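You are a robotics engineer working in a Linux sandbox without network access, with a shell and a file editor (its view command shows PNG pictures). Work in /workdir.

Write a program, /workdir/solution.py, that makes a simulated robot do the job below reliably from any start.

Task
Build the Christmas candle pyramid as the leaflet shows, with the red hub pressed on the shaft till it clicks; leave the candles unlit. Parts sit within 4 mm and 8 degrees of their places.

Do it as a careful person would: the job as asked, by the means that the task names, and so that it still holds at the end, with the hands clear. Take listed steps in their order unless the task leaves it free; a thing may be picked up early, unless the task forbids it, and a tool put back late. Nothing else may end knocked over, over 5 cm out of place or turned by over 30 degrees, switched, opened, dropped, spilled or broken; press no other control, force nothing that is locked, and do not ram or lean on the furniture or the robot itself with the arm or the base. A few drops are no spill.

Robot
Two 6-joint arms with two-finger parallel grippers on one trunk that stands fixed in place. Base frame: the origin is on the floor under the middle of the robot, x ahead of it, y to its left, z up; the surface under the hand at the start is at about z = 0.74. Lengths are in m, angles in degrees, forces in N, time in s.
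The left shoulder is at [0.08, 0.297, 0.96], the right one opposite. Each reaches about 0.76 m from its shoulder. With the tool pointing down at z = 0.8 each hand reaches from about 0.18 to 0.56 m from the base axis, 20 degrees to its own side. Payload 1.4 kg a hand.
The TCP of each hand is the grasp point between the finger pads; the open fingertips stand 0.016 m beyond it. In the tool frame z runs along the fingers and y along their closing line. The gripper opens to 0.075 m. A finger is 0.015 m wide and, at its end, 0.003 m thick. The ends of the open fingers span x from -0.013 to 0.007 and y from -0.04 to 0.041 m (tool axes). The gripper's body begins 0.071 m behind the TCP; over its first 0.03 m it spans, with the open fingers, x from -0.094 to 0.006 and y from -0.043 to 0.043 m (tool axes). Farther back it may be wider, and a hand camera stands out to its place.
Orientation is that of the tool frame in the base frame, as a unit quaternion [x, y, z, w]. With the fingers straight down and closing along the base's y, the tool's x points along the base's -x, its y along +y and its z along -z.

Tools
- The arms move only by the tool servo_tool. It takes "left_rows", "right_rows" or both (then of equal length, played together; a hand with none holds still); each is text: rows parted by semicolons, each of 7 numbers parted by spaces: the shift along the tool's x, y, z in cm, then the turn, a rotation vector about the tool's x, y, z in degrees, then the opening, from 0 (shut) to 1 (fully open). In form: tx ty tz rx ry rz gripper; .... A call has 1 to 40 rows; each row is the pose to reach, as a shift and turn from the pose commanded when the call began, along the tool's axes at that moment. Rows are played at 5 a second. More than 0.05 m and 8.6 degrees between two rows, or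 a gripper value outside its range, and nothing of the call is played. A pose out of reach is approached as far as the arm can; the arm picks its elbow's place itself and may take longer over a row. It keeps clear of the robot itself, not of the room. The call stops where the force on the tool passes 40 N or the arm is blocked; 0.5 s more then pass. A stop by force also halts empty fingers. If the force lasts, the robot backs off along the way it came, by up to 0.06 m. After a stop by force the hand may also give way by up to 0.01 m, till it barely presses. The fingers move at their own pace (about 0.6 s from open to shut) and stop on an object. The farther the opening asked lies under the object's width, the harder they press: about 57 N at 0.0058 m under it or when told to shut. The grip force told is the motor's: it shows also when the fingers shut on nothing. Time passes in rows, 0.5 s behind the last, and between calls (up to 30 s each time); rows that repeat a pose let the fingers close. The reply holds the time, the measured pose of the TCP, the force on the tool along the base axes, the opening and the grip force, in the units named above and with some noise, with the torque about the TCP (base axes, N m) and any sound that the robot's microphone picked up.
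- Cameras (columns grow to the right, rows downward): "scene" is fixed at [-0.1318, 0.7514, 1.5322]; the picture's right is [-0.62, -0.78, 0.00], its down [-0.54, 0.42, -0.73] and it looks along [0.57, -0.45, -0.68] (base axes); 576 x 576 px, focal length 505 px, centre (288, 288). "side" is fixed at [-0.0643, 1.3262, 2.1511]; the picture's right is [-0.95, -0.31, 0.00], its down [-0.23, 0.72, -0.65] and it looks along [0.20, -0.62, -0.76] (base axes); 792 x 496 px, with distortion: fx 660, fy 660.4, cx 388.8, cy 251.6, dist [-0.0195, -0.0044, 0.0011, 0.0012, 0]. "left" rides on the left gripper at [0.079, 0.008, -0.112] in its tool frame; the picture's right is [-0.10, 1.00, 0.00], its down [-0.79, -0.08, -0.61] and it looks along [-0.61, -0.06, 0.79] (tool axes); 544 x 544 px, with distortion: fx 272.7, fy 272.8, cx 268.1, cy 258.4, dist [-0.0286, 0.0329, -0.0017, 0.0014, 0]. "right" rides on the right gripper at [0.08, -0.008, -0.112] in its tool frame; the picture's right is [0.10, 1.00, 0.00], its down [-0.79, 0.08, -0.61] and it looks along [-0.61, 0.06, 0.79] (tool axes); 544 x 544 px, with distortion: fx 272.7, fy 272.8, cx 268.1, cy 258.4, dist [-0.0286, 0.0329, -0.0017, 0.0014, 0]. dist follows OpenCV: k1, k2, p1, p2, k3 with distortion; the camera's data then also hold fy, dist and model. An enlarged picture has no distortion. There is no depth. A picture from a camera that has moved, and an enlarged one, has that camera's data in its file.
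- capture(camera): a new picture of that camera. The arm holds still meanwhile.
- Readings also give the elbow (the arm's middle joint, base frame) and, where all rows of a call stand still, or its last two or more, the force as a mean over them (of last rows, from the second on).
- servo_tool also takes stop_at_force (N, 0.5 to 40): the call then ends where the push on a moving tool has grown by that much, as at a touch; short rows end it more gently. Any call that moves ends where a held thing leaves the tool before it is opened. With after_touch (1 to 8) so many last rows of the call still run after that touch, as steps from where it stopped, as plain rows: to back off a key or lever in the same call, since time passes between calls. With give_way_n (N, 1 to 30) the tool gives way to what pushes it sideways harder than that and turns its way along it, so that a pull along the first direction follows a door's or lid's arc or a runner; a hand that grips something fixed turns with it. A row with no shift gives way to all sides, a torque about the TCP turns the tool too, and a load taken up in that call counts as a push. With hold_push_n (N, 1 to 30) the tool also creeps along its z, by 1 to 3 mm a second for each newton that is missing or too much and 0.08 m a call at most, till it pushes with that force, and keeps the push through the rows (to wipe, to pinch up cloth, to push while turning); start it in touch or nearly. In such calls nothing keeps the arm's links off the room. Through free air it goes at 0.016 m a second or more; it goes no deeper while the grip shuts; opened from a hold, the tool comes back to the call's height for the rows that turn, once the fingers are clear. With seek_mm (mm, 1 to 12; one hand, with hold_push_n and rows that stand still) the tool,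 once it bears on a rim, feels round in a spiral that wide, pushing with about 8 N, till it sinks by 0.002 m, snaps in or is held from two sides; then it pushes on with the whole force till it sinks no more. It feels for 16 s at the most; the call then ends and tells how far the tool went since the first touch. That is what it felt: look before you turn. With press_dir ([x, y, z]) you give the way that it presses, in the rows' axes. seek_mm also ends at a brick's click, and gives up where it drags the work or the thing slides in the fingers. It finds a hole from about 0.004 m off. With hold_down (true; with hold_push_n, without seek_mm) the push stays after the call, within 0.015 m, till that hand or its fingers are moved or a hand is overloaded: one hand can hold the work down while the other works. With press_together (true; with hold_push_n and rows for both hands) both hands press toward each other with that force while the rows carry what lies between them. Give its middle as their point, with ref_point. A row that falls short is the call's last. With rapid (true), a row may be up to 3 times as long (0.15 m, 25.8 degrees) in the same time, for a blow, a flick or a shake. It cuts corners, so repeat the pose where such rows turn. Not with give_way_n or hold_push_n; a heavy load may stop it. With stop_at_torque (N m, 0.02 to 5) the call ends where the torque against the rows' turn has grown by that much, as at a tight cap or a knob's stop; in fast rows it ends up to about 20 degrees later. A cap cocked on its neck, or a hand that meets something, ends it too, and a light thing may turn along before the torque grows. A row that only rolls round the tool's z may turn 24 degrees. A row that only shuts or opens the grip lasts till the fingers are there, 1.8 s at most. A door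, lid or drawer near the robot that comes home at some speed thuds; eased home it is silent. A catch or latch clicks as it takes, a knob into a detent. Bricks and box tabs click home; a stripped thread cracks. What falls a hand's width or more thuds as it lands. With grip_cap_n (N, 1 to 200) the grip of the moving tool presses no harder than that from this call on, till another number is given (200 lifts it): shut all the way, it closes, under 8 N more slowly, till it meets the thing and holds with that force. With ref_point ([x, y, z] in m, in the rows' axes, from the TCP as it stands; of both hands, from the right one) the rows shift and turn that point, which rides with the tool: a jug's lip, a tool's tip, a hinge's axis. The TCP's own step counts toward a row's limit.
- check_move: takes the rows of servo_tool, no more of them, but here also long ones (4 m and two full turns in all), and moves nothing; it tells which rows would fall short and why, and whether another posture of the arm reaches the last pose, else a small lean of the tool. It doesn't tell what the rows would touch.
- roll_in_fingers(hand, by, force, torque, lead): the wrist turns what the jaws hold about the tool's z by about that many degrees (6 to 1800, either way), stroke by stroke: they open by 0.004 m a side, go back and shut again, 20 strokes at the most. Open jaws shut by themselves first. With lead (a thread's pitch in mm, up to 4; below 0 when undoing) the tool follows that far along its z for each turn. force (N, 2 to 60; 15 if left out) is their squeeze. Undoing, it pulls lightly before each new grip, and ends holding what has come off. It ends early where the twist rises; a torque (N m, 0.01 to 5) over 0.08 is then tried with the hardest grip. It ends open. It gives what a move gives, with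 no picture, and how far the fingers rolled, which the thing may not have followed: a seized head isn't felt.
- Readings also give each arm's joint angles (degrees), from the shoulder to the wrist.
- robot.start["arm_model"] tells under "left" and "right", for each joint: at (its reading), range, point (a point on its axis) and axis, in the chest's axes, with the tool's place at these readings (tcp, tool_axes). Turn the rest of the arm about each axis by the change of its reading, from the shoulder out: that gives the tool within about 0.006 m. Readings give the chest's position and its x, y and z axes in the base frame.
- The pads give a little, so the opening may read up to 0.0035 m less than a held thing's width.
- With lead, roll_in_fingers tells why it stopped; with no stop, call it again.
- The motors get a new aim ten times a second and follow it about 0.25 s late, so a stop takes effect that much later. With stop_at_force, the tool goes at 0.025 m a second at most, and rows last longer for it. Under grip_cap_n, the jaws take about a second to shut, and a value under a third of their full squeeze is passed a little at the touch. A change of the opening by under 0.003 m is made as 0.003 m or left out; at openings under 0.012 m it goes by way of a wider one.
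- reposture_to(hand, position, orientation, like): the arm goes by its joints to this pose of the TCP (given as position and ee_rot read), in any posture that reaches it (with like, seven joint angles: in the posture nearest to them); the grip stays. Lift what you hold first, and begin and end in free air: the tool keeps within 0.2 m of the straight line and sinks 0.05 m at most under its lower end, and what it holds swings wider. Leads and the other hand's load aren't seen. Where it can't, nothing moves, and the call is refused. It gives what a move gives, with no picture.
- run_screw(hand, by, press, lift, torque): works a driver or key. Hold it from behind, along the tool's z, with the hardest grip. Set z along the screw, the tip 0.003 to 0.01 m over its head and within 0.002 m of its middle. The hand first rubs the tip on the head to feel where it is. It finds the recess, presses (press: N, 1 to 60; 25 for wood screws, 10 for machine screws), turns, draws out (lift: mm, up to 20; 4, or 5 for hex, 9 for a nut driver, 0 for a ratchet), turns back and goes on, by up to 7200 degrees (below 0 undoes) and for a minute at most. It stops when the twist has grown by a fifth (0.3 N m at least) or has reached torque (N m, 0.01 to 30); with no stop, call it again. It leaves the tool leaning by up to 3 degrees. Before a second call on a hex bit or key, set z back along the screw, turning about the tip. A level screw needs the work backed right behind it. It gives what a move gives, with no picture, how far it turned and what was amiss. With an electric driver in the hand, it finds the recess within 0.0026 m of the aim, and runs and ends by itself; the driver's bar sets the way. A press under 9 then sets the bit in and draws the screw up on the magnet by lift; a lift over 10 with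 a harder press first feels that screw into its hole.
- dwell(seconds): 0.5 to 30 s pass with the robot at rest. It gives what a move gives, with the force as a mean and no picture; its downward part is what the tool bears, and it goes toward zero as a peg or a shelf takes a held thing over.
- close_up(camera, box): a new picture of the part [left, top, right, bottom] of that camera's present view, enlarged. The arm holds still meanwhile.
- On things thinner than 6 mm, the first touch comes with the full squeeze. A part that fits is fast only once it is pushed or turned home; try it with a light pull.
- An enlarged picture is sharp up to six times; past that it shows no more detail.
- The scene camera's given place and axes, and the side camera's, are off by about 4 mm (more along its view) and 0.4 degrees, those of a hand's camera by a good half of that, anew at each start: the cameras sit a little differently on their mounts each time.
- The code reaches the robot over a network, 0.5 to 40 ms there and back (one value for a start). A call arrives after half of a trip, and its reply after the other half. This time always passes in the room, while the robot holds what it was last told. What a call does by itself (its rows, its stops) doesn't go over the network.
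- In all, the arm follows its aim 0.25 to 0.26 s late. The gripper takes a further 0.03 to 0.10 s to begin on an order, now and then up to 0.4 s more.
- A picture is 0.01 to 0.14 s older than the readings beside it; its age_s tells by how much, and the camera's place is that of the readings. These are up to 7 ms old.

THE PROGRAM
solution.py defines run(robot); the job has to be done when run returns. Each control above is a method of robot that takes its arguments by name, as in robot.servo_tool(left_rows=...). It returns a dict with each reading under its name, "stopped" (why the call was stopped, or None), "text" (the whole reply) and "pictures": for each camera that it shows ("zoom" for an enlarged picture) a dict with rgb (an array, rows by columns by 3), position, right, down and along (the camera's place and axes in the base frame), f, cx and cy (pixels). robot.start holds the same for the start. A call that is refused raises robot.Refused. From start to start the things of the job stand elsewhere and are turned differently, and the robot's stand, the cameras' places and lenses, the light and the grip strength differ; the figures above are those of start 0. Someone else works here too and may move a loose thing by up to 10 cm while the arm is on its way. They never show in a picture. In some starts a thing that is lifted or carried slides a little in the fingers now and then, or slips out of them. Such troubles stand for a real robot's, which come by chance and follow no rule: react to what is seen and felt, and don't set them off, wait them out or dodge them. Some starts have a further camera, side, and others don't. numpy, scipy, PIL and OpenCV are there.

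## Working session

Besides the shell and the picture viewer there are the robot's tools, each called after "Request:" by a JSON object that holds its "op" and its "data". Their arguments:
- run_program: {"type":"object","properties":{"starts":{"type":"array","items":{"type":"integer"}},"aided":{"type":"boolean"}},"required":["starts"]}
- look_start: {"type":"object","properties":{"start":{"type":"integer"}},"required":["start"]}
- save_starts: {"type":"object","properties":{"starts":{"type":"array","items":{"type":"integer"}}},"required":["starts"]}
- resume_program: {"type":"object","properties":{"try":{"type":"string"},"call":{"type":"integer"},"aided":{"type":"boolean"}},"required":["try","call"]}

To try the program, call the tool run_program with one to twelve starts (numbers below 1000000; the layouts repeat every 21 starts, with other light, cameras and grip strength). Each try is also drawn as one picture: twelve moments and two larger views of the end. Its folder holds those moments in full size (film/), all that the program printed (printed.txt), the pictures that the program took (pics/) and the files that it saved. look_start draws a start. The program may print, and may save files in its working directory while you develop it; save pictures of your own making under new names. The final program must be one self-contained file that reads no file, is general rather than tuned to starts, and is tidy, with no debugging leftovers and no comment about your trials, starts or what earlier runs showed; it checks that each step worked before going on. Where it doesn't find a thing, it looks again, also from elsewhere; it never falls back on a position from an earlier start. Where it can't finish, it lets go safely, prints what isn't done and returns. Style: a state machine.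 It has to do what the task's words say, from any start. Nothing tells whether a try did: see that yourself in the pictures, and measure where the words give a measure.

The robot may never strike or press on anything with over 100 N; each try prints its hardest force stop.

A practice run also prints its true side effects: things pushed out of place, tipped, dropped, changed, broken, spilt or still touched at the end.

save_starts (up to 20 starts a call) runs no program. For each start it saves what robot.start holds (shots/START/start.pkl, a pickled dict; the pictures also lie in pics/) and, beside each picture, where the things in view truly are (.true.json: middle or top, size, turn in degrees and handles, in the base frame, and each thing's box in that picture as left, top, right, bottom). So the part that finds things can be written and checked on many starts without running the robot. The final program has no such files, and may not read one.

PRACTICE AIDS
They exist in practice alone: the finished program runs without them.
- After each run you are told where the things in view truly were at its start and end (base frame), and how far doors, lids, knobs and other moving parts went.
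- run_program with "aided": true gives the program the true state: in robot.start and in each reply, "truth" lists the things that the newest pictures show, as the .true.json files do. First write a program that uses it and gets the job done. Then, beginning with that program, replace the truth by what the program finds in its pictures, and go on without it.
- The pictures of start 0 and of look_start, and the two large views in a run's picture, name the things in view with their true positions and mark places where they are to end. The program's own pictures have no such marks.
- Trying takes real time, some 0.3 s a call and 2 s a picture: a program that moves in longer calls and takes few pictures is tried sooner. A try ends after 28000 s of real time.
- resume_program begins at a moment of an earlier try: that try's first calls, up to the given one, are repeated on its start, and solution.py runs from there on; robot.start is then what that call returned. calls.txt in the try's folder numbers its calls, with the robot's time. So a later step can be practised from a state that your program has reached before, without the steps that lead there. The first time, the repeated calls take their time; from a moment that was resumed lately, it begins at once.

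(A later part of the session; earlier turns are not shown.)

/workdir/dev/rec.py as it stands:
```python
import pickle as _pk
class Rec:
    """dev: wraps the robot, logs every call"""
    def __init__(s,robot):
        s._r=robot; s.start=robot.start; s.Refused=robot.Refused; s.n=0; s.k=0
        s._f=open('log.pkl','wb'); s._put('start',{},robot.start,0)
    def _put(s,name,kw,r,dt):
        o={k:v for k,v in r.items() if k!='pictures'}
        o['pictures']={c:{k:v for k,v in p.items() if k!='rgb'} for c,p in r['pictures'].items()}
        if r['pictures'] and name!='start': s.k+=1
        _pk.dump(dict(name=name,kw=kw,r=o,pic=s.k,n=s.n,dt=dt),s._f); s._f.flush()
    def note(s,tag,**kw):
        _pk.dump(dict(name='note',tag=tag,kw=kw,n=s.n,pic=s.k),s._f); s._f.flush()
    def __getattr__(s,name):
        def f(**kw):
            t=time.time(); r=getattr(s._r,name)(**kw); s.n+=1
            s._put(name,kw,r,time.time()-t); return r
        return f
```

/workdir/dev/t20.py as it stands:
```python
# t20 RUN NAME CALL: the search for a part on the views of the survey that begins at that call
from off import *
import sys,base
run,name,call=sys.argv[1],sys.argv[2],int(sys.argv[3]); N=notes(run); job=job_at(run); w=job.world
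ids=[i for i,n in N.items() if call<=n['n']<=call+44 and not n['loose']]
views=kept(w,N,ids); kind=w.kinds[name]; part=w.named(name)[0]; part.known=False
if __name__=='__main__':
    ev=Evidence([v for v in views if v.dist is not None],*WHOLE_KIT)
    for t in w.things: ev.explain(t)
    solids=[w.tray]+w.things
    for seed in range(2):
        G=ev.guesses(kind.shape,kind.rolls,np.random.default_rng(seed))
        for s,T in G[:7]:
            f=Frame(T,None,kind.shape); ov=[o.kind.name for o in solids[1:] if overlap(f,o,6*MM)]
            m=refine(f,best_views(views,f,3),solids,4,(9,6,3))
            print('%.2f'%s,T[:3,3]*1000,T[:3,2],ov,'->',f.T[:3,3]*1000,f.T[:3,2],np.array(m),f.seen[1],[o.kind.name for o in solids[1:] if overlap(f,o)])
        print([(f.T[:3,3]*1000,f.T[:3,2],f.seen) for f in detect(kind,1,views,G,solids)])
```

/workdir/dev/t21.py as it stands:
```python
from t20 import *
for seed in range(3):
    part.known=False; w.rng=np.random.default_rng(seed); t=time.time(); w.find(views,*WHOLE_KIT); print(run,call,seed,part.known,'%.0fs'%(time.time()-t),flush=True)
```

```bash
cd /workdir/dev; export OMP_NUM_THREADS=1 OPENBLAS_NUM_THREADS=1; cat t17.py t18.py; (for a in "042_start168 turntable 73" "042_start169 turntable 109" "042_start174 turntable 70" "042_start175 turntable 84" "042_start182 turntable 70" "042_start187 turntable 474"; do python3 t21.py $a; done > ../tmp/sv1 2>&1 &); for a in "042_start169 cross 470" "042_start170 cross 701" "042_start170 cross 747" "042_start176 cross 377" "042_start186 cross 389" "042_start172 cross 405"; do python3 t21.py $a; done > ../tmp/sv2 2>&1; sleep 45; cat ../tmp/sv1 ../tmp/sv2
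```

```text
from off import *
import off,sys
run,look=sys.argv[1],int(sys.argv[2]); d=rundir(run); N=notes(run); n=N[look]
job=job_at(run,43); w=job.world
L=load(d); P={e['pic']:e for e in L if e['name']!='note' and e['r']['pictures'] and e['name']!='start'}
im=cv2.imread(f'{d}/look{look:03d}.jpg')[:,:,::-1]; H=im.shape[0]
set_state(w,n['after']); arm={a.side:a for a in w.arms}
views=[View(dict(next(iter(P[k]['r']['pictures'].values())),rgb=np.ascontiguousarray(im[:,i*H:(i+1)*H])),arm[s].camera,arm[s].gain) for i,(k,s) in enumerate(n['pics'])]
thing=w.loads()[0]; solids=[s for s in w.solids() if s is not thing]
if __name__=='__main__':
  for seed in range(3):
    rng=np.random.default_rng(seed); t=time.time()
    frames=[Frame(T,None,thing.shape) for T in slid_poses(thing,views,rng)]
    g0=[gap(thing.local,inv(thing.parent.T)@f.T)/vec(MM,MM,MM,DEG,DEG,DEG) for f in frames]
    marks=[refine(f,views,solids,3,(9,5,2.5),False) for f in frames]
    for k in np.argsort([-m[1] for m in marks])[:4]: print(seed,k,np.array(marks[k]),g0[k],gap(thing.local,inv(thing.parent.T)@frames[k].T)/vec(MM,MM,MM,DEG,DEG,DEG),'pads at',apply(inv(frames[k].T)@thing.parent.T,PADS)*1000)
    print(time.time()-t)
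from t17 import *
start=thing.local
for seed in range(6):
    rng=np.random.default_rng(seed); t=time.time(); thing.local=start; out=[]
    for _ in range(4):
        frames=[Frame(T,None,thing.shape) for T in slid_poses(thing,views,rng)]
        frame,share=best_fit(frames,views,solids,3,(9,5,2.5),False)
        thing.local=inv(thing.parent.T)@frame.T; out.append(round(share,2))
        if share>0.7: break
    print(seed,out,gap(start,thing.local)/vec(MM,MM,MM,DEG,DEG,DEG),'%.1fs'%(time.time()-t))
   found turntable 0.91 [  67.92 -162.66    8.81] tilt 23 yaw 61
042_start168 73 0 True 15s
   found turntable 0.92 [  67.88 -162.65    8.82] tilt 23 yaw 62
042_start168 73 1 True 14s
   found turntable 0.92 [  67.88 -162.65    8.82] tilt 23 yaw 62
042_start168 73 2 True 14s
   found turntable 0.94 [  45.41 -192.29   10.47] tilt 0 yaw 11
042_start169 109 0 True 19s
   found turntable 0.94 [  45.41 -192.3    10.47] tilt 0 yaw 11
042_start169 109 1 True 19s
   found turntable 0.96 [  45.29 -192.28   10.5 ] tilt 0 yaw 11
042_start169 109 2 True 16s
   found turntable 0.84 [ 54.03 -85.88  18.53] tilt 33 yaw 2
042_start174 70 0 True 13s
   found turntable 0.85 [ 54.09 -85.97  18.4 ] tilt 33 yaw 4
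042_start174 70 1 True 14s
   found turntable 0.85 [ 54.09 -85.97  18.4 ] tilt 33 yaw 4
042_start174 70 2 True 12s
   found turntable 0.94 [  44.23 -318.28    1.15] tilt 0 yaw -5
042_start175 84 0 True 15s
   found turntable 0.94 [  44.29 -318.3     1.12] tilt 0 yaw -5
042_start175 84 1 True 15s
   found turntable 0.94 [  44.32 -318.31    1.09] tilt 0 yaw -5
042_start175 84 2 True 15s
   found turntable 0.93 [-20.58 207.21  59.49] tilt 104 yaw -32
042_start182 70 0 True 16s
   found turntable 0.93 [-20.52 207.26  59.37] tilt 104 yaw -32
042_start182 70 1 True 15s
   found turntable 0.93 [-20.58 207.2   59.49] tilt 104 yaw -32
042_start182 70 2 True 15s
   found cross 0.95 [  44.78 -191.87   -0.15] tilt 0 yaw -0
042_start169 470 0 True 10s
   found cross 0.95 [  44.81 -191.85   -0.2 ] tilt 0 yaw -0
042_start169 470 1 True 10s
   found cross 0.95 [  44.78 -191.86   -0.15] tilt 0 yaw -0
042_start169 470 2 True 10s
   found cross 0.86 [  45.23 -109.9    15.5 ] tilt 15 yaw 3
042_start170 701 0 True 11s
   found cross 0.84 [  45.28 -109.94   15.49] tilt 15 yaw 3
042_start170 701 1 True 11s
   found cross 0.86 [  45.23 -109.9    15.51] tilt 15 yaw 3
042_start170 701 2 True 12s
   found cross 0.93 [  23.54 -180.36   -0.57] tilt 0 yaw 18
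042_start170 747 0 True 11s
   found cross 0.92 [  23.56 -180.35   -0.61] tilt 0 yaw 18
042_start170 747 1 True 9s
   found cross 0.93 [  23.59 -180.37   -0.63] tilt 0 yaw 18
042_start170 747 2 True 9s
   found cross 0.94 [ -59.34 -179.32   10.54] tilt 9 yaw -10
042_start176 377 0 True 9s
   found cross 0.94 [ -59.34 -179.32   10.54] tilt 9 yaw -10
042_start176 377 1 True 9s
   found cross 0.94 [ -59.34 -179.32   10.54] tilt 9 yaw -10
042_start176 377 2 True 10s
   found cross 0.95 [  20.49 -200.77   -0.5 ] tilt 0 yaw 9
042_start186 389 0 True 9s
   found cross 0.94 [  20.54 -200.77   -0.53] tilt 0 yaw 9
042_start186 389 1 True 10s
   found cross 0.94 [  20.54 -200.77   -0.53] tilt 0 yaw 9
042_start186 389 2 True 11s
   found cross 0.88 [-79.1  126.99  34.19] tilt 170 yaw -118
042_start172 405 0 True 11s
   found cross 0.88 [-79.07 126.99  34.19] tilt 170 yaw -119
042_start172 405 1 True 11s
   found cross 0.88 [-79.07 126.99  34.19] tilt 170 yaw -119
042_start172 405 2 True 10s
```

```bash
cd /workdir/dev; export OMP_NUM_THREADS=1 OPENBLAS_NUM_THREADS=1; tail -7 ../tmp/sv1; grep -B6 "regain 0.59" ../runs/042_start179/dev.txt | cut -c1-200; grep -H -B2 "regain" ../runs/03[3569]*/dev.txt ../runs/040*/dev.txt | grep -E "regain" | awk '{ if ($4+0>5 || $4+0<-5 || $0 ~ /[ \[-][1-9][0-9]\./) print }' | cut -c1-160; history | tail -1
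```

```text
042_start182 70 0 True 16s
   found turntable 0.93 [-20.52 207.26  59.37] tilt 104 yaw -32
042_start182 70 1 True 15s
   found turntable 0.93 [-20.58 207.2   59.49] tilt 104 yaw -32
042_start182 70 2 True 15s
   found turntable 0.88 [   3.6  -310.12    0.35] tilt 13 yaw -1
042_start187 474 0 True 15s
     look 206 WIDE tray 0.57/381 | l  -1.0  -0.2  -1.3  -0.1   0.2  -0.1 m6 | r   0.1   0.1   0.2   0.0  -0.1  -0.0 m1
       turntable 0.14/526   9.2  -6.3  -5.6   0.5   7.3  -5.6 | sd   0.6   0.6   0.7   1.3   0.5   1.9
       base      0.40/362  -0.4   0.5   0.0  -0.0   0.0   0.2 | sd   0.3   0.3   0.1   0.0   0.0   0.2
!! trouble Lost('the turntable is not where it was') 
== recover call 714 cpu 289
     look 207 tray 0.73/1005 | l  -1.3   0.6  -1.6   0.0   0.3   0.1 m5 | r  -0.6   0.8   0.9   0.2   0.1   0.2 m3
   regain 0.59 [-42.95  -2.06  15.6    0.83 -18.31  -0.21]
../runs/033_start1/dev.txt:   regain 0.89 [  4.8   -2.93  -5.02  -5.81 -12.42   2.19]
../runs/033_start1/dev.txt:   regain 0.56 [-1.13 10.27  2.3  11.11  0.92  1.27]
../runs/033_start1/dev.txt:   regain 0.66 [ -0.29 -10.14  -3.28 -11.96  -0.4    2.18]
../runs/033_start3/dev.txt:   regain 0.82 [  0.75  -0.07   0.02  12.35  20.71 169.67]
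../runs/033_start7/dev.txt:   regain 0.78 [ -3.33  -4.55  -2.21 -12.21   9.15  -0.88]
../runs/033_start7/dev.txt:   regain 0.70 [  2.19  -1.91  14.18   6.55 -19.52   1.41]
../runs/039_start105/dev.txt:   regain 0.28 [-1.36  0.89 12.53  4.48  2.27 -0.24]
../runs/039_start106/dev.txt:   regain 0.33 [  2.39   9.67 -12.12   7.91   0.78  -2.39]
../runs/039_start115/dev.txt:   regain 0.81 [ -0.07  -0.18   0.05  -0.4    0.02 -16.46]
../runs/040_start128/dev.txt:   regain 0.48 [ 30.95  36.02 140.01  82.01 -97.74   7.29]
../runs/040_start140/dev.txt:   regain 0.44 [-18.41  29.22  -1.58   5.76  14.22   4.01]
```

```bash
cd /workdir/dev; export OMP_NUM_THREADS=1 OPENBLAS_NUM_THREADS=1; for r in 039_start105 039_start106 040_start128 040_start140 042_start179; do l=$(grep -B1 -E "regain 0\.[2-5]" ../runs/$r/dev.txt | grep look | head -1 | awk '{print $2}'); ck=$(ls ../runs/$r/ck*.pkl | head -1 | sed 's/.*ck0*//; s/.pkl//'); echo $r look $l ck $ck; sed "s/job_at(run,43)/job_at(run,'end')/" -i t17.py; timeout 100 python3 t18.py $r $l 2>&1 | tail -6; done
```

```text
039_start105 look 151 ck 43
0 [np.float64(0.36), np.float64(0.32), np.float64(0.3), np.float64(0.31)] [ 4.87  3.33  2.57 -3.4   5.37 -1.14] 2.8s
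1 [np.float64(0.27), np.float64(0.48), np.float64(0.27), np.float64(0.38)] [ 9.76  3.85 -7.1  -3.98  2.93 -0.75] 3.2s
2 [np.float64(0.36), np.float64(0.28), np.float64(0.31), np.float64(0.28)] [ 4.83  3.41  2.88 -3.49  5.54 -1.02] 3.4s
3 [np.float64(0.32), np.float64(0.28), np.float64(0.28), np.float64(0.28)] [ 5.12  3.65  2.51 -3.82  5.55 -1.1 ] 2.7s
4 [np.float64(0.28), np.float64(0.28), np.float64(0.31), np.float64(0.31)] [ 3.93  3.49  4.44 -3.64  5.65 -0.83] 3.1s
5 [np.float64(0.3), np.float64(0.27), np.float64(0.28), np.float64(0.32)] [ 5.15  3.54  2.5  -3.17  5.28 -0.57] 3.0s
039_start106 look 241 ck 43
0 [np.float64(0.38), np.float64(0.36), np.float64(0.36), np.float64(0.48)] [  0.01   8.99  -4.94 -11.46  -2.88   1.31] 3.1s
1 [np.float64(0.48), np.float64(0.48), np.float64(0.51), np.float64(0.52)] [ -0.55   8.83  -3.33 -10.33  -1.89  -2.56] 2.9s
2 [np.float64(0.42), np.float64(0.46), np.float64(0.49), np.float64(0.5)] [ -0.53   8.9   -3.34 -10.41  -1.94  -2.57] 3.5s
3 [np.float64(0.48), np.float64(0.46), np.float64(0.48), np.float64(0.5)] [ -0.45   8.94  -3.37 -10.5   -1.86  -2.31] 3.2s
4 [np.float64(0.41), np.float64(0.38), np.float64(0.36), np.float64(0.51)] [ -0.5    8.85  -3.6  -11.51  -2.49   1.58] 2.7s
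5 [np.float64(0.46), np.float64(0.47), np.float64(0.48), np.float64(0.48)] [ -0.52   8.85  -3.26 -10.35  -1.87  -2.66] 3.0s
040_start128 look 20 ck 43
0 [np.float64(0.88)] [ 82.99  -0.71 -89.53   0.68  51.77  -0.04] 1.2s
1 [np.float64(0.53), np.float64(0.65), np.float64(0.89)] [ 83.06  -0.77 -89.48   4.53  51.72   1.47] 3.4s
2 [np.float64(0.64), np.float64(0.89)] [ 83.03  -0.75 -89.47   2.33  51.75   0.6 ] 2.4s
3 [np.float64(0.87)] [ 83.17  -0.83 -89.45   0.01  51.73  -0.37] 1.2s
4 [np.float64(0.62), np.float64(0.9)] [ 82.8   -0.62 -89.57   1.56  51.81   0.36] 2.4s
5 [np.float64(0.89)] [ 82.87  -0.66 -89.57   0.43  51.8   -0.11] 1.2s
040_start140 look 225 ck 43
0 [np.float64(0.4), np.float64(0.4), np.float64(0.42), np.float64(0.5)] [ -3.25  -4.93   1.    27.57 -15.14  10.75] 4.4s
1 [np.float64(0.41), np.float64(0.44), np.float64(0.49), np.float64(0.52)] [11.47 -5.56  5.08 26.68  4.34  7.8 ] 4.2s
2 [np.float64(0.43), np.float64(0.44), np.float64(0.43), np.float64(0.48)] [25.06  1.19  2.91 11.89 -4.2   3.3 ] 4.4s
3 [np.float64(0.4), np.float64(0.41), np.float64(0.49), np.float64(0.52)] [11.73 -4.92  4.69 25.98  3.57  7.44] 3.7s
4 [np.float64(0.42), np.float64(0.45), np.float64(0.46), np.float64(0.45)] [27.37  6.49  0.69 -2.98 -9.31 -0.37] 4.2s
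5 [np.float64(0.41), np.float64(0.51), np.float64(0.53), np.float64(0.48)] [28.18  1.62  1.6  10.94 -7.46  2.84] 4.2s
042_start179 look 207 ck 47
0 [np.float64(0.59), np.float64(0.59), np.float64(0.59), np.float64(0.59)] [-42.94  -2.06  15.6    0.83 -18.33  -0.19] 4.5s
1 [np.float64(0.58), np.float64(0.59), np.float64(0.59), np.float64(0.59)] [-42.94  -2.06  15.59   0.84 -18.31  -0.16] 4.5s
2 [np.float64(0.59), np.float64(0.59), np.float64(0.58), np.float64(0.59)] [-42.94  -2.06  15.58   0.85 -18.31  -0.15] 4.5s
3 [np.float64(0.59), np.float64(0.59), np.float64(0.59), np.float64(0.58)] [-42.94  -2.06  15.6    0.84 -18.33  -0.18] 4.6s
4 [np.float64(0.59), np.float64(0.59), np.float64(0.58), np.float64(0.59)] [-42.9   -2.07  15.52   0.77 -18.29  -0.39] 4.5s
5 [np.float64(0.14), np.float64(0.26), np.float64(0.58), np.float64(0.58)] [-42.95  -2.07  15.56   0.84 -18.34  -0.18] 4.4s
```

```bash
cd /workdir/dev; export OMP_NUM_THREADS=1 OPENBLAS_NUM_THREADS=1; cat all.sh mk.sh; mkdir -p old/r046; cp ../src/* old/r046/
```

```text
#!/bin/bash
cd /workdir/dev; export OMP_NUM_THREADS=1 OPENBLAS_NUM_THREADS=1
(python3 dry.py ${A:-0 2 4 6 8 10 12 14 16 18 20} > ../tmp/o1 2>&1 & python3 dry.py ${B:-1 3 5 7 9 11 13 15 17 19} > ../tmp/o2 2>&1; wait); sort -n ../tmp/o1 ../tmp/o2 | cut -c1-190
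#!/bin/bash
# dev build: sources, hooks and extra lines; mk.sh [-s STOP] [-r RUN CALL] [files]
cd /workdir; X=""
while [[ $1 == -* ]]; do case $1 in
 -s) X+="STOP_AT='$2'"$'\n'; shift 2;;
 -r) X+=$(python3 - <<P
import pickle,base64,glob
c=pickle.load(open(glob.glob('runs/$2*/ck%04d.pkl'%$3)[0],'rb')); c['pictures']={s:dict(a['lens']) for s,a in zip(('left','right'),c['arms'])}
print('RESUME=%r'%base64.b64encode(pickle.dumps(c)))
P
)$'\n'; shift 3;;
esac; done
(cat src/*.py dev/rec.py dev/hook.py; echo "$X"; cat /dev/null "$@") > solution.py; python3 -m py_compile solution.py
```

```bash
cd /workdir/dev; A="3 10" B="1 18" ./all.sh; ./mk.sh; tail -3 ../solution.py; wc -l ../solution.py
```

```text
1 kit 460 11 seated 20 over 5 steer 5 calls 496 pics 652 190s None 
3 kit 586 214 seated 20 over 1 steer 9 calls 492 pics 642 113s None 
10 kit 506 71 seated 20 over 3 steer 8 calls 503 pics 654 144s None 
18 kit 558 52 seated 20 over 6 steer 11 calls 551 pics 698 154s None 
    finally: _pk.dump(checkpoint(job),open('end.pkl','wb'))
    print('seated',sum(t.seat is not None for t in job.world.parts),'troubles',job.troubles,'calls',robot.n)

3102 ../solution.py
```

```bash
cd /workdir; ls runs | tail -3; wc -l solution.py; python3 -m py_compile solution.py && echo compiled; grep -c "beside" solution.py
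```

```text
044_start192
044_start199
045_start192
3102 solution.py
compiled
5
```

Request:
{"op": "run_program", "data": {"starts": [191,195,198,201,202,204,206,207,209,211,213,220]}}

```text
start 191: the program ran to its end; ended at 1224 s after 1056 calls; force stops 0; side effects: none; picture: runs/046_start191/film.png
truly, at the start (base frame, m): eight-sided pyramid base middle [0.526, 0.065, 0.758], turned -89.0 degrees; white turntable middle [0.579, -0.253, 0.84], turned -89.0 degrees; wooden snowman middle [0.289, 0.277, 0.769], turned -111.0 degrees; wooden fir tree middle [0.362, 0.116, 0.785], turned -22.0 degrees; wooden fir tree middle [0.326, 0.004, 0.782], turned -3.0 degrees; turned pillar middle [0.441, -0.076, 0.819], turned -89.0 degrees; turned pillar middle [0.442, -0.122, 0.819], turned -89.0 degrees; turned pillar middle [0.444, -0.168, 0.819], turned -89.0 degrees; turned pillar middle [0.445, -0.214, 0.819], turned -89.0 degrees; top cross middle [0.576, -0.126, 0.761], turned -89.0 degrees; fan paddle middle [0.384, 0.391, 0.771], turned -48.0 degrees; fan paddle middle [0.432, 0.307, 0.771], turned -89.0 degrees; fan paddle middle [0.434, 0.232, 0.771], turned -89.0 degrees; fan paddle middle [0.566, 0.386, 0.771], turned -89.0 degrees; fan paddle middle [0.568, 0.311, 0.771], turned -89.0 degrees; fan paddle middle [0.57, 0.236, 0.771], turned -89.0 degrees
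truly, at the end (base frame, m): eight-sided pyramid base middle [0.522, 0.054, 0.758], turned -88.0 degrees; white turntable middle [0.522, 0.054, 0.845], turned -91.0 degrees; wooden snowman middle [0.487, 0.054, 0.8], turned -89.0 degrees; wooden fir tree middle [0.54, 0.084, 0.805], turned 17.0 degrees; wooden fir tree middle [0.539, 0.024, 0.804], turned 35.0 degrees; turned pillar middle [0.468, 0.104, 0.824], turned -73.0 degrees; turned pillar middle [0.572, 0.108, 0.824], turned -83.0 degrees; turned pillar middle [0.576, 0.004, 0.824], turned -61.0 degrees; turned pillar middle [0.472, 0.0, 0.824], turned -51.0 degrees; top cross middle [0.522, 0.054, 0.894], turned -88.0 degrees; fan paddle middle [0.522, 0.126, 0.94], turned 0.0 degrees; fan paddle middle [0.584, 0.09, 0.94], turned -60.0 degrees; fan paddle middle [0.46, 0.09, 0.94], turned 60.0 degrees; fan paddle middle [0.522, -0.018, 0.94], turned -180.0 degrees; fan paddle middle [0.585, 0.018, 0.94], turned -120.0 degrees; fan paddle middle [0.46, 0.017, 0.94], turned 120.0 degrees
The pyramid is built.
seated 20 troubles 0 calls 1056

start 195: the program ran to its end; ended at 1230 s after 1066 calls; force stops 0; side effects: none; picture: runs/046_start195/film.png
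truly, at the start (base frame, m): eight-sided pyramid base middle [0.57, 0.16, 0.758], turned -90.0 degrees; white turntable middle [0.615, -0.159, 0.84], turned -90.0 degrees; wooden snowman middle [0.338, 0.232, 0.769], turned -125.0 degrees; wooden fir tree middle [0.369, 0.319, 0.782], turned -43.0 degrees; wooden fir tree middle [0.386, -0.074, 0.782], turned 1.0 degrees; turned pillar middle [0.482, 0.022, 0.819], turned -90.0 degrees; turned pillar middle [0.482, -0.024, 0.819], turned -90.0 degrees; turned pillar middle [0.482, -0.07, 0.819], turned -90.0 degrees; turned pillar middle [0.482, -0.116, 0.819], turned -90.0 degrees; top cross middle [0.615, -0.032, 0.761], turned -90.0 degrees; fan paddle middle [0.482, 0.48, 0.771], turned -90.0 degrees; fan paddle middle [0.322, 0.446, 0.745], turned -35.0 degrees; fan paddle middle [0.482, 0.33, 0.771], turned -90.0 degrees; fan paddle middle [0.635, 0.496, 0.762], turned 65.0 degrees; fan paddle middle [0.618, 0.405, 0.771], turned -90.0 degrees; fan paddle middle [0.461, 0.397, 0.77], turned -93.0 degrees
truly, at the end (base frame, m): eight-sided pyramid base middle [0.563, 0.163, 0.758], turned -88.0 degrees; white turntable middle [0.563, 0.163, 0.845], turned -90.0 degrees; wooden snowman middle [0.528, 0.163, 0.8], turned -85.0 degrees; wooden fir tree middle [0.581, 0.193, 0.804], turned -49.0 degrees; wooden fir tree middle [0.581, 0.132, 0.805], turned 133.0 degrees; turned pillar middle [0.617, 0.112, 0.824], turned -47.0 degrees; turned pillar middle [0.509, 0.213, 0.824], turned -67.0 degrees; turned pillar middle [0.613, 0.216, 0.824], turned -52.0 degrees; turned pillar middle [0.513, 0.109, 0.824], turned -58.0 degrees; top cross middle [0.563, 0.163, 0.894], turned -88.0 degrees; fan paddle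 middle [0.625, 0.128, 0.941], turned -120.0 degrees; fan paddle middle [0.5, 0.197, 0.94], turned 62.0 degrees; fan paddle middle [0.502, 0.125, 0.94], turned 122.0 degrees; fan paddle middle [0.624, 0.201, 0.94], turned -58.0 degrees; fan paddle middle [0.565, 0.091, 0.94], turned -178.0 degrees; fan paddle middle [0.561, 0.235, 0.939], turned 2.0 degrees
The pyramid is built.
seated 20 troubles 0 calls 1066

start 198: the program ran to its end; ended at 1326 s after 1140 calls; force stops 0; side effects: none; picture: runs/046_start198/film.png
truly, at the start (base frame, m): eight-sided pyramid base middle [0.52, 0.06, 0.758], turned -90.0 degrees; white turntable middle [0.565, -0.259, 0.84], turned -90.0 degrees; wooden snowman middle [0.325, 0.208, 0.778], turned -14.0 degrees; wooden fir tree middle [0.29, 0.139, 0.773], turned -115.0 degrees; wooden fir tree middle [0.314, -0.174, 0.782], turned -164.0 degrees; turned pillar middle [0.432, -0.078, 0.819], turned -90.0 degrees; turned pillar middle [0.432, -0.124, 0.819], turned -90.0 degrees; turned pillar middle [0.432, -0.17, 0.819], turned -90.0 degrees; turned pillar middle [0.432, -0.216, 0.819], turned -90.0 degrees; top cross middle [0.565, -0.132, 0.761], turned -90.0 degrees; fan paddle middle [0.349, 0.436, 0.756], turned -48.0 degrees; fan paddle middle [0.433, 0.305, 0.771], turned -90.0 degrees; fan paddle middle [0.433, 0.23, 0.771], turned -90.0 degrees; fan paddle middle [0.495, 0.384, 0.771], turned 118.0 degrees; fan paddle middle [0.569, 0.305, 0.771], turned -90.0 degrees; fan paddle middle [0.569, 0.23, 0.771], turned -90.0 degrees
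truly, at the end (base frame, m): eight-sided pyramid base middle [0.526, 0.048, 0.758], turned -94.0 degrees; white turntable middle [0.526, 0.048, 0.845], turned -94.0 degrees; wooden snowman middle [0.491, 0.051, 0.8], turned -95.0 degrees; wooden fir tree middle [0.545, 0.078, 0.804], turned 43.0 degrees; wooden fir tree middle [0.541, 0.017, 0.805], turned -178.0 degrees; turned pillar middle [0.477, 0.104, 0.824], turned -56.0 degrees; turned pillar middle [0.581, 0.096, 0.824], turned -71.0 degrees; turned pillar middle [0.47, 0.0, 0.824], turned -83.0 degrees; turned pillar middle [0.574, -0.008, 0.824], turned -87.0 degrees; top cross middle [0.526, 0.048, 0.894], turned -94.0 degrees; fan paddle middle [0.463, 0.014, 0.94], turned 119.0 degrees; fan paddle middle [0.525, -0.023, 0.94], turned 179.0 degrees; fan paddle middle [0.527, 0.12, 0.94], turned -1.0 degrees; fan paddle middle [0.464, 0.085, 0.94], turned 59.0 degrees; fan paddle middle [0.587, 0.011, 0.94], turned -121.0 degrees; fan paddle middle [0.589, 0.083, 0.94], turned -61.0 degrees
The pyramid is built.
seated 20 troubles 0 calls 1140

start 201: the program ran to its end; ended at 1102 s after 1019 calls; force stops 0; side effects: none; picture: runs/046_start201/film.png
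truly, at the start (base frame, m): eight-sided pyramid base middle [0.52, 0.16, 0.758], turned -90.0 degrees; white turntable middle [0.565, -0.159, 0.84], turned -90.0 degrees; wooden snowman middle [0.358, 0.216, 0.781], turned -90.0 degrees; wooden fir tree middle [0.292, 0.22, 0.773], turned 0.0 degrees; wooden fir tree middle [0.363, -0.082, 0.782], turned -168.0 degrees; turned pillar middle [0.432, 0.022, 0.819], turned -90.0 degrees; turned pillar middle [0.432, -0.024, 0.819], turned -90.0 degrees; turned pillar middle [0.432, -0.07, 0.819], turned -90.0 degrees; turned pillar middle [0.432, -0.116, 0.819], turned -90.0 degrees; top cross middle [0.565, -0.032, 0.761], turned -90.0 degrees; fan paddle middle [0.433, 0.48, 0.771], turned -90.0 degrees; fan paddle middle [0.466, 0.383, 0.756], turned -164.0 degrees; fan paddle middle [0.298, 0.334, 0.756], turned 9.0 degrees; fan paddle middle [0.588, 0.497, 0.766], turned 109.0 degrees; fan paddle middle [0.569, 0.405, 0.771], turned -90.0 degrees; fan paddle middle [0.569, 0.33, 0.771], turned -90.0 degrees
truly, at the end (base frame, m): eight-sided pyramid base middle [0.525, 0.155, 0.758], turned -93.0 degrees; white turntable middle [0.525, 0.156, 0.845], turned -91.0 degrees; wooden snowman middle [0.49, 0.156, 0.801], turned -87.0 degrees; wooden fir tree middle [0.543, 0.186, 0.804], turned 146.0 degrees; wooden fir tree middle [0.542, 0.125, 0.804], turned 171.0 degrees; turned pillar middle [0.574, 0.101, 0.824], turned -91.0 degrees; turned pillar middle [0.476, 0.21, 0.824], turned -66.0 degrees; turned pillar middle [0.58, 0.204, 0.824], turned -70.0 degrees; turned pillar middle [0.471, 0.106, 0.824], turned -76.0 degrees; top cross middle [0.526, 0.155, 0.894], turned -93.0 degrees; fan paddle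 middle [0.587, 0.118, 0.94], turned -122.0 degrees; fan paddle middle [0.527, 0.227, 0.939], turned -2.0 degrees; fan paddle middle [0.462, 0.121, 0.94], turned 118.0 degrees; fan paddle middle [0.464, 0.193, 0.94], turned 58.0 degrees; fan paddle middle [0.588, 0.19, 0.94], turned -62.0 degrees; fan paddle middle [0.523, 0.084, 0.94], turned 178.0 degrees
The pyramid is built.
seated 20 troubles 0 calls 1019

start 202: the program ran to its end; ended at 1191 s after 1026 calls; force stops 0; side effects: none; picture: runs/046_start202/film.png
truly, at the start (base frame, m): eight-sided pyramid base middle [0.571, 0.108, 0.758], turned -88.0 degrees; white turntable middle [0.629, -0.209, 0.84], turned -88.0 degrees; wooden snowman middle [0.407, 0.158, 0.781], turned -88.0 degrees; wooden fir tree middle [0.351, 0.414, 0.782], turned 114.0 degrees; wooden fir tree middle [0.368, 0.017, 0.782], turned 108.0 degrees; turned pillar middle [0.488, -0.033, 0.819], turned -88.0 degrees; turned pillar middle [0.49, -0.079, 0.819], turned -88.0 degrees; turned pillar middle [0.492, -0.125, 0.819], turned -88.0 degrees; turned pillar middle [0.494, -0.171, 0.819], turned -88.0 degrees; top cross middle [0.624, -0.082, 0.761], turned -88.0 degrees; fan paddle middle [0.407, 0.507, 0.756], turned -25.0 degrees; fan paddle middle [0.473, 0.35, 0.771], turned -88.0 degrees; fan paddle middle [0.338, 0.286, 0.752], turned -65.0 degrees; fan paddle middle [0.606, 0.43, 0.771], turned -88.0 degrees; fan paddle middle [0.642, 0.356, 0.762], turned -98.0 degrees; fan paddle middle [0.538, 0.259, 0.761], turned 40.0 degrees
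truly, at the end (base frame, m): eight-sided pyramid base middle [0.564, 0.103, 0.758], turned -86.0 degrees; white turntable middle [0.564, 0.104, 0.845], turned -89.0 degrees; wooden snowman middle [0.529, 0.103, 0.8], turned -88.0 degrees; wooden fir tree middle [0.581, 0.134, 0.805], turned -93.0 degrees; wooden fir tree middle [0.581, 0.074, 0.804], turned 95.0 degrees; turned pillar middle [0.612, 0.159, 0.824], turned -73.0 degrees; turned pillar middle [0.508, 0.152, 0.824], turned -68.0 degrees; turned pillar middle [0.515, 0.048, 0.824], turned -89.0 degrees; turned pillar middle [0.62, 0.055, 0.824], turned -81.0 degrees; top cross middle [0.564, 0.103, 0.894], turned -86.0 degrees; fan paddle middle [0.499, 0.135, 0.94], turned 64.0 degrees; fan paddle middle [0.568, 0.032, 0.94], turned -177.0 degrees; fan paddle middle [0.504, 0.064, 0.94], turned 124.0 degrees; fan paddle middle [0.628, 0.071, 0.94], turned -116.0 degrees; fan paddle middle [0.624, 0.143, 0.94], turned -56.0 degrees; fan paddle middle [0.559, 0.175, 0.94], turned 3.0 degrees
The pyramid is built.
seated 20 troubles 0 calls 1026

start 204: the program ran to its end; ended at 1149 s after 1041 calls; force stops 0; side effects: none; picture: runs/046_start204/film.png
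truly, at the start (base frame, m): eight-sided pyramid base middle [0.52, 0.11, 0.758], turned -90.0 degrees; white turntable middle [0.565, -0.209, 0.84], turned -90.0 degrees; wooden snowman middle [0.294, 0.174, 0.769], turned -13.0 degrees; wooden fir tree middle [0.295, 0.273, 0.773], turned 71.0 degrees; wooden fir tree middle [0.288, 0.105, 0.752], turned -132.0 degrees; turned pillar middle [0.432, -0.028, 0.819], turned -90.0 degrees; turned pillar middle [0.432, -0.074, 0.819], turned -90.0 degrees; turned pillar middle [0.432, -0.12, 0.819], turned -90.0 degrees; turned pillar middle [0.432, -0.166, 0.819], turned -90.0 degrees; top cross middle [0.565, -0.082, 0.761], turned -90.0 degrees; fan paddle middle [0.36, 0.464, 0.765], turned 48.0 degrees; fan paddle middle [0.433, 0.355, 0.771], turned -90.0 degrees; fan paddle middle [0.433, 0.28, 0.771], turned -90.0 degrees; fan paddle middle [0.569, 0.43, 0.771], turned -90.0 degrees; fan paddle middle [0.569, 0.355, 0.771], turned -90.0 degrees; fan paddle middle [0.589, 0.285, 0.767], turned -71.0 degrees
truly, at the end (base frame, m): eight-sided pyramid base middle [0.521, 0.106, 0.758], turned -92.0 degrees; white turntable middle [0.522, 0.106, 0.845], turned -93.0 degrees; wooden snowman middle [0.487, 0.107, 0.801], turned -92.0 degrees; wooden fir tree middle [0.541, 0.135, 0.804], turned -147.0 degrees; wooden fir tree middle [0.537, 0.075, 0.804], turned -66.0 degrees; turned pillar middle [0.572, 0.052, 0.824], turned -107.0 degrees; turned pillar middle [0.575, 0.156, 0.824], turned -57.0 degrees; turned pillar middle [0.471, 0.16, 0.824], turned -49.0 degrees; turned pillar middle [0.468, 0.055, 0.824], turned -62.0 degrees; top cross middle [0.522, 0.106, 0.894], turned -92.0 degrees; fan paddle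 middle [0.464, 0.147, 0.94], turned 55.0 degrees; fan paddle middle [0.516, 0.034, 0.94], turned 175.0 degrees; fan paddle middle [0.588, 0.136, 0.939], turned -65.0 degrees; fan paddle middle [0.529, 0.177, 0.94], turned -5.0 degrees; fan paddle middle [0.581, 0.064, 0.94], turned -125.0 degrees; fan paddle middle [0.457, 0.076, 0.94], turned 115.0 degrees
The pyramid is built.
seated 20 troubles 0 calls 1041

start 206: the program ran to its end; ended at 1496 s after 1209 calls; force stops 0; side effects: none; picture: runs/046_start206/film.png
truly, at the start (base frame, m): eight-sided pyramid base middle [0.47, 0.06, 0.758], turned -90.0 degrees; white turntable middle [0.515, -0.259, 0.84], turned -90.0 degrees; wooden snowman middle [0.238, 0.16, 0.769], turned 105.0 degrees; wooden fir tree middle [0.279, 0.412, 0.782], turned 91.0 degrees; wooden fir tree middle [0.248, 0.069, 0.773], turned 178.0 degrees; turned pillar middle [0.382, -0.078, 0.819], turned -90.0 degrees; turned pillar middle [0.382, -0.124, 0.819], turned -90.0 degrees; turned pillar middle [0.382, -0.17, 0.819], turned -90.0 degrees; turned pillar middle [0.382, -0.216, 0.819], turned -90.0 degrees; top cross middle [0.515, -0.132, 0.761], turned -90.0 degrees; fan paddle middle [0.383, 0.38, 0.771], turned -90.0 degrees; fan paddle middle [0.383, 0.305, 0.771], turned -90.0 degrees; fan paddle middle [0.383, 0.23, 0.771], turned -90.0 degrees; fan paddle middle [0.535, 0.392, 0.767], turned -56.0 degrees; fan paddle middle [0.519, 0.305, 0.771], turned -90.0 degrees; fan paddle middle [0.542, 0.201, 0.756], turned -87.0 degrees
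truly, at the end (base frame, m): eight-sided pyramid base middle [0.474, 0.058, 0.758], turned -89.0 degrees; white turntable middle [0.474, 0.059, 0.845], turned -90.0 degrees; wooden snowman middle [0.439, 0.059, 0.801], turned -88.0 degrees; wooden fir tree middle [0.492, 0.029, 0.805], turned -126.0 degrees; wooden fir tree middle [0.492, 0.089, 0.804], turned -86.0 degrees; turned pillar middle [0.525, 0.111, 0.824], turned -111.0 degrees; turned pillar middle [0.424, 0.005, 0.824], turned -76.0 degrees; turned pillar middle [0.422, 0.109, 0.824], turned -54.0 degrees; turned pillar middle [0.528, 0.008, 0.824], turned -51.0 degrees; top cross middle [0.475, 0.058, 0.894], turned -89.0 degrees; fan paddle middle [0.537, 0.023, 0.94], turned -120.0 degrees; fan paddle middle [0.475, 0.131, 0.94], turned 0.0 degrees; fan paddle middle [0.412, 0.095, 0.94], turned 60.0 degrees; fan paddle middle [0.537, 0.095, 0.939], turned -60.0 degrees; fan paddle middle [0.474, -0.013, 0.94], turned 180.0 degrees; fan paddle middle [0.412, 0.023, 0.94], turned 120.0 degrees
The pyramid is built.
seated 20 troubles 1 calls 1209

start 207: the program ran to its end; ended at 1335 s after 1118 calls; force stops 0; side effects: none; picture: runs/046_start207/film.png
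truly, at the start (base frame, m): eight-sided pyramid base middle [0.57, 0.06, 0.758], turned -90.0 degrees; white turntable middle [0.615, -0.259, 0.84], turned -90.0 degrees; wooden snowman middle [0.364, 0.377, 0.778], turned 36.0 degrees; wooden fir tree middle [0.336, 0.134, 0.773], turned 179.0 degrees; wooden fir tree middle [0.347, 0.053, 0.773], turned 54.0 degrees; turned pillar middle [0.482, -0.078, 0.819], turned -90.0 degrees; turned pillar middle [0.482, -0.124, 0.819], turned -90.0 degrees; turned pillar middle [0.482, -0.17, 0.819], turned -90.0 degrees; turned pillar middle [0.482, -0.216, 0.819], turned -90.0 degrees; top cross middle [0.615, -0.132, 0.761], turned -90.0 degrees; fan paddle middle [0.472, 0.391, 0.772], turned 80.0 degrees; fan paddle middle [0.483, 0.305, 0.771], turned -90.0 degrees; fan paddle middle [0.483, 0.23, 0.771], turned -90.0 degrees; fan paddle middle [0.619, 0.38, 0.771], turned -90.0 degrees; fan paddle middle [0.619, 0.305, 0.771], turned -90.0 degrees; fan paddle middle [0.619, 0.23, 0.771], turned -90.0 degrees
truly, at the end (base frame, m): eight-sided pyramid base middle [0.57, 0.056, 0.758], turned -95.0 degrees; white turntable middle [0.571, 0.056, 0.845], turned -93.0 degrees; wooden snowman middle [0.536, 0.058, 0.8], turned -93.0 degrees; wooden fir tree middle [0.589, 0.086, 0.805], turned 26.0 degrees; wooden fir tree middle [0.587, 0.026, 0.804], turned 74.0 degrees; turned pillar middle [0.627, 0.104, 0.824], turned -50.0 degrees; turned pillar middle [0.523, 0.113, 0.824], turned -55.0 degrees; turned pillar middle [0.514, 0.009, 0.824], turned -81.0 degrees; turned pillar middle [0.618, 0.0, 0.824], turned -98.0 degrees; top cross middle [0.571, 0.056, 0.894], turned -95.0 degrees; fan paddle middle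 [0.51, 0.094, 0.94], turned 58.0 degrees; fan paddle middle [0.631, 0.018, 0.94], turned -122.0 degrees; fan paddle middle [0.634, 0.09, 0.94], turned -62.0 degrees; fan paddle middle [0.568, -0.016, 0.94], turned 178.0 degrees; fan paddle middle [0.507, 0.023, 0.94], turned 118.0 degrees; fan paddle middle [0.573, 0.128, 0.94], turned -2.0 degrees
The pyramid is built.
seated 20 troubles 0 calls 1118

start 209: the program ran to its end; ended at 1252 s after 1114 calls; force stops 0; side effects: none; picture: runs/046_start209/film.png
truly, at the start (base frame, m): eight-sided pyramid base middle [0.573, 0.155, 0.758], turned -91.0 degrees; white turntable middle [0.612, -0.164, 0.84], turned -91.0 degrees; wooden snowman middle [0.462, 0.282, 0.761], turned -77.0 degrees; wooden fir tree middle [0.377, 0.285, 0.782], turned -80.0 degrees; wooden fir tree middle [0.372, 0.069, 0.782], turned -95.0 degrees; turned pillar middle [0.482, 0.019, 0.819], turned -91.0 degrees; turned pillar middle [0.482, -0.027, 0.819], turned -91.0 degrees; turned pillar middle [0.481, -0.073, 0.819], turned -91.0 degrees; turned pillar middle [0.48, -0.119, 0.819], turned -91.0 degrees; top cross middle [0.614, -0.037, 0.761], turned -91.0 degrees; fan paddle middle [0.491, 0.477, 0.771], turned -91.0 degrees; fan paddle middle [0.489, 0.402, 0.771], turned -91.0 degrees; fan paddle middle [0.488, 0.327, 0.771], turned -91.0 degrees; fan paddle middle [0.627, 0.474, 0.771], turned -91.0 degrees; fan paddle middle [0.37, 0.449, 0.753], turned 151.0 degrees; fan paddle middle [0.624, 0.324, 0.771], turned -91.0 degrees
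truly, at the end (base frame, m): eight-sided pyramid base middle [0.568, 0.156, 0.758], turned -89.0 degrees; white turntable middle [0.568, 0.156, 0.845], turned -89.0 degrees; wooden snowman middle [0.533, 0.155, 0.801], turned -88.0 degrees; wooden fir tree middle [0.585, 0.187, 0.804], turned -95.0 degrees; wooden fir tree middle [0.586, 0.126, 0.804], turned -94.0 degrees; turned pillar middle [0.619, 0.209, 0.824], turned -54.0 degrees; turned pillar middle [0.621, 0.104, 0.824], turned -34.0 degrees; turned pillar middle [0.517, 0.103, 0.824], turned -69.0 degrees; turned pillar middle [0.515, 0.207, 0.824], turned -44.0 degrees; top cross middle [0.568, 0.155, 0.894], turned -89.0 degrees; fan paddle middle [0.507, 0.118, 0.94], turned 121.0 degrees; fan paddle middle [0.63, 0.193, 0.94], turned -59.0 degrees; fan paddle middle [0.571, 0.084, 0.94], turned -179.0 degrees; fan paddle middle [0.567, 0.228, 0.94], turned 1.0 degrees; fan paddle middle [0.506, 0.19, 0.94], turned 61.0 degrees; fan paddle middle [0.632, 0.122, 0.939], turned -119.0 degrees
The pyramid is built.
seated 20 troubles 0 calls 1114

start 211: the program ran to its end; ended at 1231 s after 1021 calls; force stops 0; side effects: none; picture: runs/046_start211/film.png
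truly, at the start (base frame, m): eight-sided pyramid base middle [0.47, 0.01, 0.758], turned -90.0 degrees; white turntable middle [0.515, -0.309, 0.84], turned -90.0 degrees; wooden snowman middle [0.364, 0.15, 0.778], turned -140.0 degrees; wooden fir tree middle [0.291, 0.253, 0.782], turned 111.0 degrees; wooden fir tree middle [0.246, -0.11, 0.773], turned 93.0 degrees; turned pillar middle [0.382, -0.128, 0.819], turned -90.0 degrees; turned pillar middle [0.382, -0.174, 0.819], turned -90.0 degrees; turned pillar middle [0.382, -0.22, 0.819], turned -90.0 degrees; turned pillar middle [0.382, -0.266, 0.819], turned -90.0 degrees; top cross middle [0.515, -0.182, 0.761], turned -90.0 degrees; fan paddle middle [0.383, 0.33, 0.771], turned -90.0 degrees; fan paddle middle [0.383, 0.255, 0.771], turned -90.0 degrees; fan paddle middle [0.266, 0.163, 0.759], turned -128.0 degrees; fan paddle middle [0.519, 0.33, 0.771], turned -90.0 degrees; fan paddle middle [0.519, 0.255, 0.771], turned -90.0 degrees; fan paddle middle [0.519, 0.18, 0.771], turned -90.0 degrees
truly, at the end (base frame, m): eight-sided pyramid base middle [0.466, 0.004, 0.758], turned -89.0 degrees; white turntable middle [0.466, 0.003, 0.845], turned -88.0 degrees; wooden snowman middle [0.431, 0.002, 0.801], turned -85.0 degrees; wooden fir tree middle [0.483, 0.034, 0.805], turned -142.0 degrees; wooden fir tree middle [0.485, -0.026, 0.804], turned -113.0 degrees; turned pillar middle [0.519, -0.048, 0.824], turned -92.0 degrees; turned pillar middle [0.517, 0.057, 0.824], turned -70.0 degrees; turned pillar middle [0.413, 0.055, 0.824], turned -39.0 degrees; turned pillar middle [0.415, -0.049, 0.824], turned -104.0 degrees; top cross middle [0.467, 0.003, 0.894], turned -89.0 degrees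; fan paddle middle [0.464, 0.075, 0.94], turned 2.0 degrees; fan paddle middle [0.527, 0.041, 0.939], turned -58.0 degrees; fan paddle middle [0.403, 0.036, 0.94], turned 62.0 degrees; fan paddle middle [0.469, -0.069, 0.939], turned -178.0 degrees; fan paddle middle [0.53, -0.03, 0.939], turned -118.0 degrees; fan paddle middle [0.406, -0.035, 0.94], turned 122.0 degrees
The pyramid is built.
seated 20 troubles 0 calls 1021

start 213: the program ran to its end; ended at 1367 s after 1254 calls; force stops 0; side effects: none; picture: runs/046_start213/film.png
truly, at the start (base frame, m): eight-sided pyramid base middle [0.566, 0.217, 0.758], turned -90.0 degrees; white turntable middle [0.612, -0.101, 0.84], turned -90.0 degrees; wooden snowman middle [0.508, 0.438, 0.778], turned 148.0 degrees; wooden fir tree middle [0.37, 0.534, 0.782], turned -152.0 degrees; wooden fir tree middle [0.377, -0.04, 0.782], turned -35.0 degrees; turned pillar middle [0.479, 0.079, 0.819], turned -90.0 degrees; turned pillar middle [0.479, 0.033, 0.819], turned -90.0 degrees; turned pillar middle [0.479, -0.013, 0.819], turned -90.0 degrees; turned pillar middle [0.479, -0.059, 0.819], turned -90.0 degrees; top cross middle [0.612, 0.026, 0.761], turned -90.0 degrees; fan paddle middle [0.478, 0.537, 0.771], turned -90.0 degrees; fan paddle middle [0.351, 0.397, 0.751], turned -171.0 degrees; fan paddle middle [0.479, 0.387, 0.771], turned -90.0 degrees; fan paddle middle [0.614, 0.538, 0.771], turned -90.0 degrees; fan paddle middle [0.614, 0.463, 0.771], turned -90.0 degrees; fan paddle middle [0.615, 0.388, 0.771], turned -90.0 degrees
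truly, at the end (base frame, m): eight-sided pyramid base middle [0.561, 0.211, 0.758], turned -92.0 degrees; white turntable middle [0.561, 0.211, 0.845], turned -91.0 degrees; wooden snowman middle [0.526, 0.212, 0.801], turned -95.0 degrees; wooden fir tree middle [0.578, 0.18, 0.804], turned -98.0 degrees; wooden fir tree middle [0.58, 0.241, 0.804], turned -171.0 degrees; turned pillar middle [0.615, 0.262, 0.824], turned -77.0 degrees; turned pillar middle [0.612, 0.158, 0.824], turned -28.0 degrees; turned pillar middle [0.51, 0.265, 0.824], turned -52.0 degrees; turned pillar middle [0.508, 0.16, 0.824], turned -61.0 degrees; top cross middle [0.562, 0.211, 0.894], turned -91.0 degrees; fan paddle middle [0.562, 0.283, 0.94], turned -1.0 degrees; fan paddle middle [0.499, 0.176, 0.94], turned 119.0 degrees; fan paddle middle [0.56, 0.139, 0.94], turned 179.0 degrees; fan paddle middle [0.623, 0.174, 0.94], turned -121.0 degrees; fan paddle middle [0.5, 0.248, 0.94], turned 59.0 degrees; fan paddle middle [0.624, 0.246, 0.939], turned -61.0 degrees
The pyramid is built.
seated 20 troubles 0 calls 1254

start 220: the program ran to its end; ended at 1291 s after 1131 calls; force stops 0; side effects: none; picture: runs/046_start220/film.png
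truly, at the start (base frame, m): eight-sided pyramid base middle [0.52, 0.06, 0.758], turned -90.0 degrees; white turntable middle [0.565, -0.259, 0.84], turned -90.0 degrees; wooden snowman middle [0.313, 0.107, 0.778], turned 145.0 degrees; wooden fir tree middle [0.427, 0.183, 0.761], turned -142.0 degrees; wooden fir tree middle [0.3, 0.057, 0.773], turned -11.0 degrees; turned pillar middle [0.432, -0.078, 0.819], turned -90.0 degrees; turned pillar middle [0.432, -0.124, 0.819], turned -90.0 degrees; turned pillar middle [0.432, -0.17, 0.819], turned -90.0 degrees; turned pillar middle [0.432, -0.216, 0.819], turned -90.0 degrees; top cross middle [0.565, -0.132, 0.761], turned -90.0 degrees; fan paddle middle [0.433, 0.38, 0.771], turned -90.0 degrees; fan paddle middle [0.433, 0.305, 0.771], turned -90.0 degrees; fan paddle middle [0.288, 0.325, 0.752], turned -58.0 degrees; fan paddle middle [0.605, 0.386, 0.756], turned 47.0 degrees; fan paddle middle [0.616, 0.233, 0.756], turned 175.0 degrees; fan paddle middle [0.497, 0.204, 0.762], turned -89.0 degrees
truly, at the end (base frame, m): eight-sided pyramid base middle [0.52, 0.053, 0.758], turned -90.0 degrees; white turntable middle [0.52, 0.053, 0.845], turned -87.0 degrees; wooden snowman middle [0.485, 0.051, 0.801], turned -82.0 degrees; wooden fir tree middle [0.539, 0.023, 0.804], turned -153.0 degrees; wooden fir tree middle [0.536, 0.084, 0.804], turned 92.0 degrees; turned pillar middle [0.572, 0.0, 0.824], turned -104.0 degrees; turned pillar middle [0.572, 0.104, 0.824], turned -58.0 degrees; turned pillar middle [0.467, 0.001, 0.824], turned -68.0 degrees; turned pillar middle [0.468, 0.105, 0.824], turned -60.0 degrees; top cross middle [0.52, 0.053, 0.894], turned -90.0 degrees; fan paddle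 middle [0.46, 0.013, 0.94], turned 123.0 degrees; fan paddle middle [0.584, 0.02, 0.94], turned -117.0 degrees; fan paddle middle [0.58, 0.092, 0.94], turned -57.0 degrees; fan paddle middle [0.516, 0.124, 0.94], turned 3.0 degrees; fan paddle middle [0.456, 0.085, 0.94], turned 63.0 degrees; fan paddle middle [0.525, -0.019, 0.94], turned -177.0 degrees
The pyramid is built.
seated 20 troubles 0 calls 1131
```

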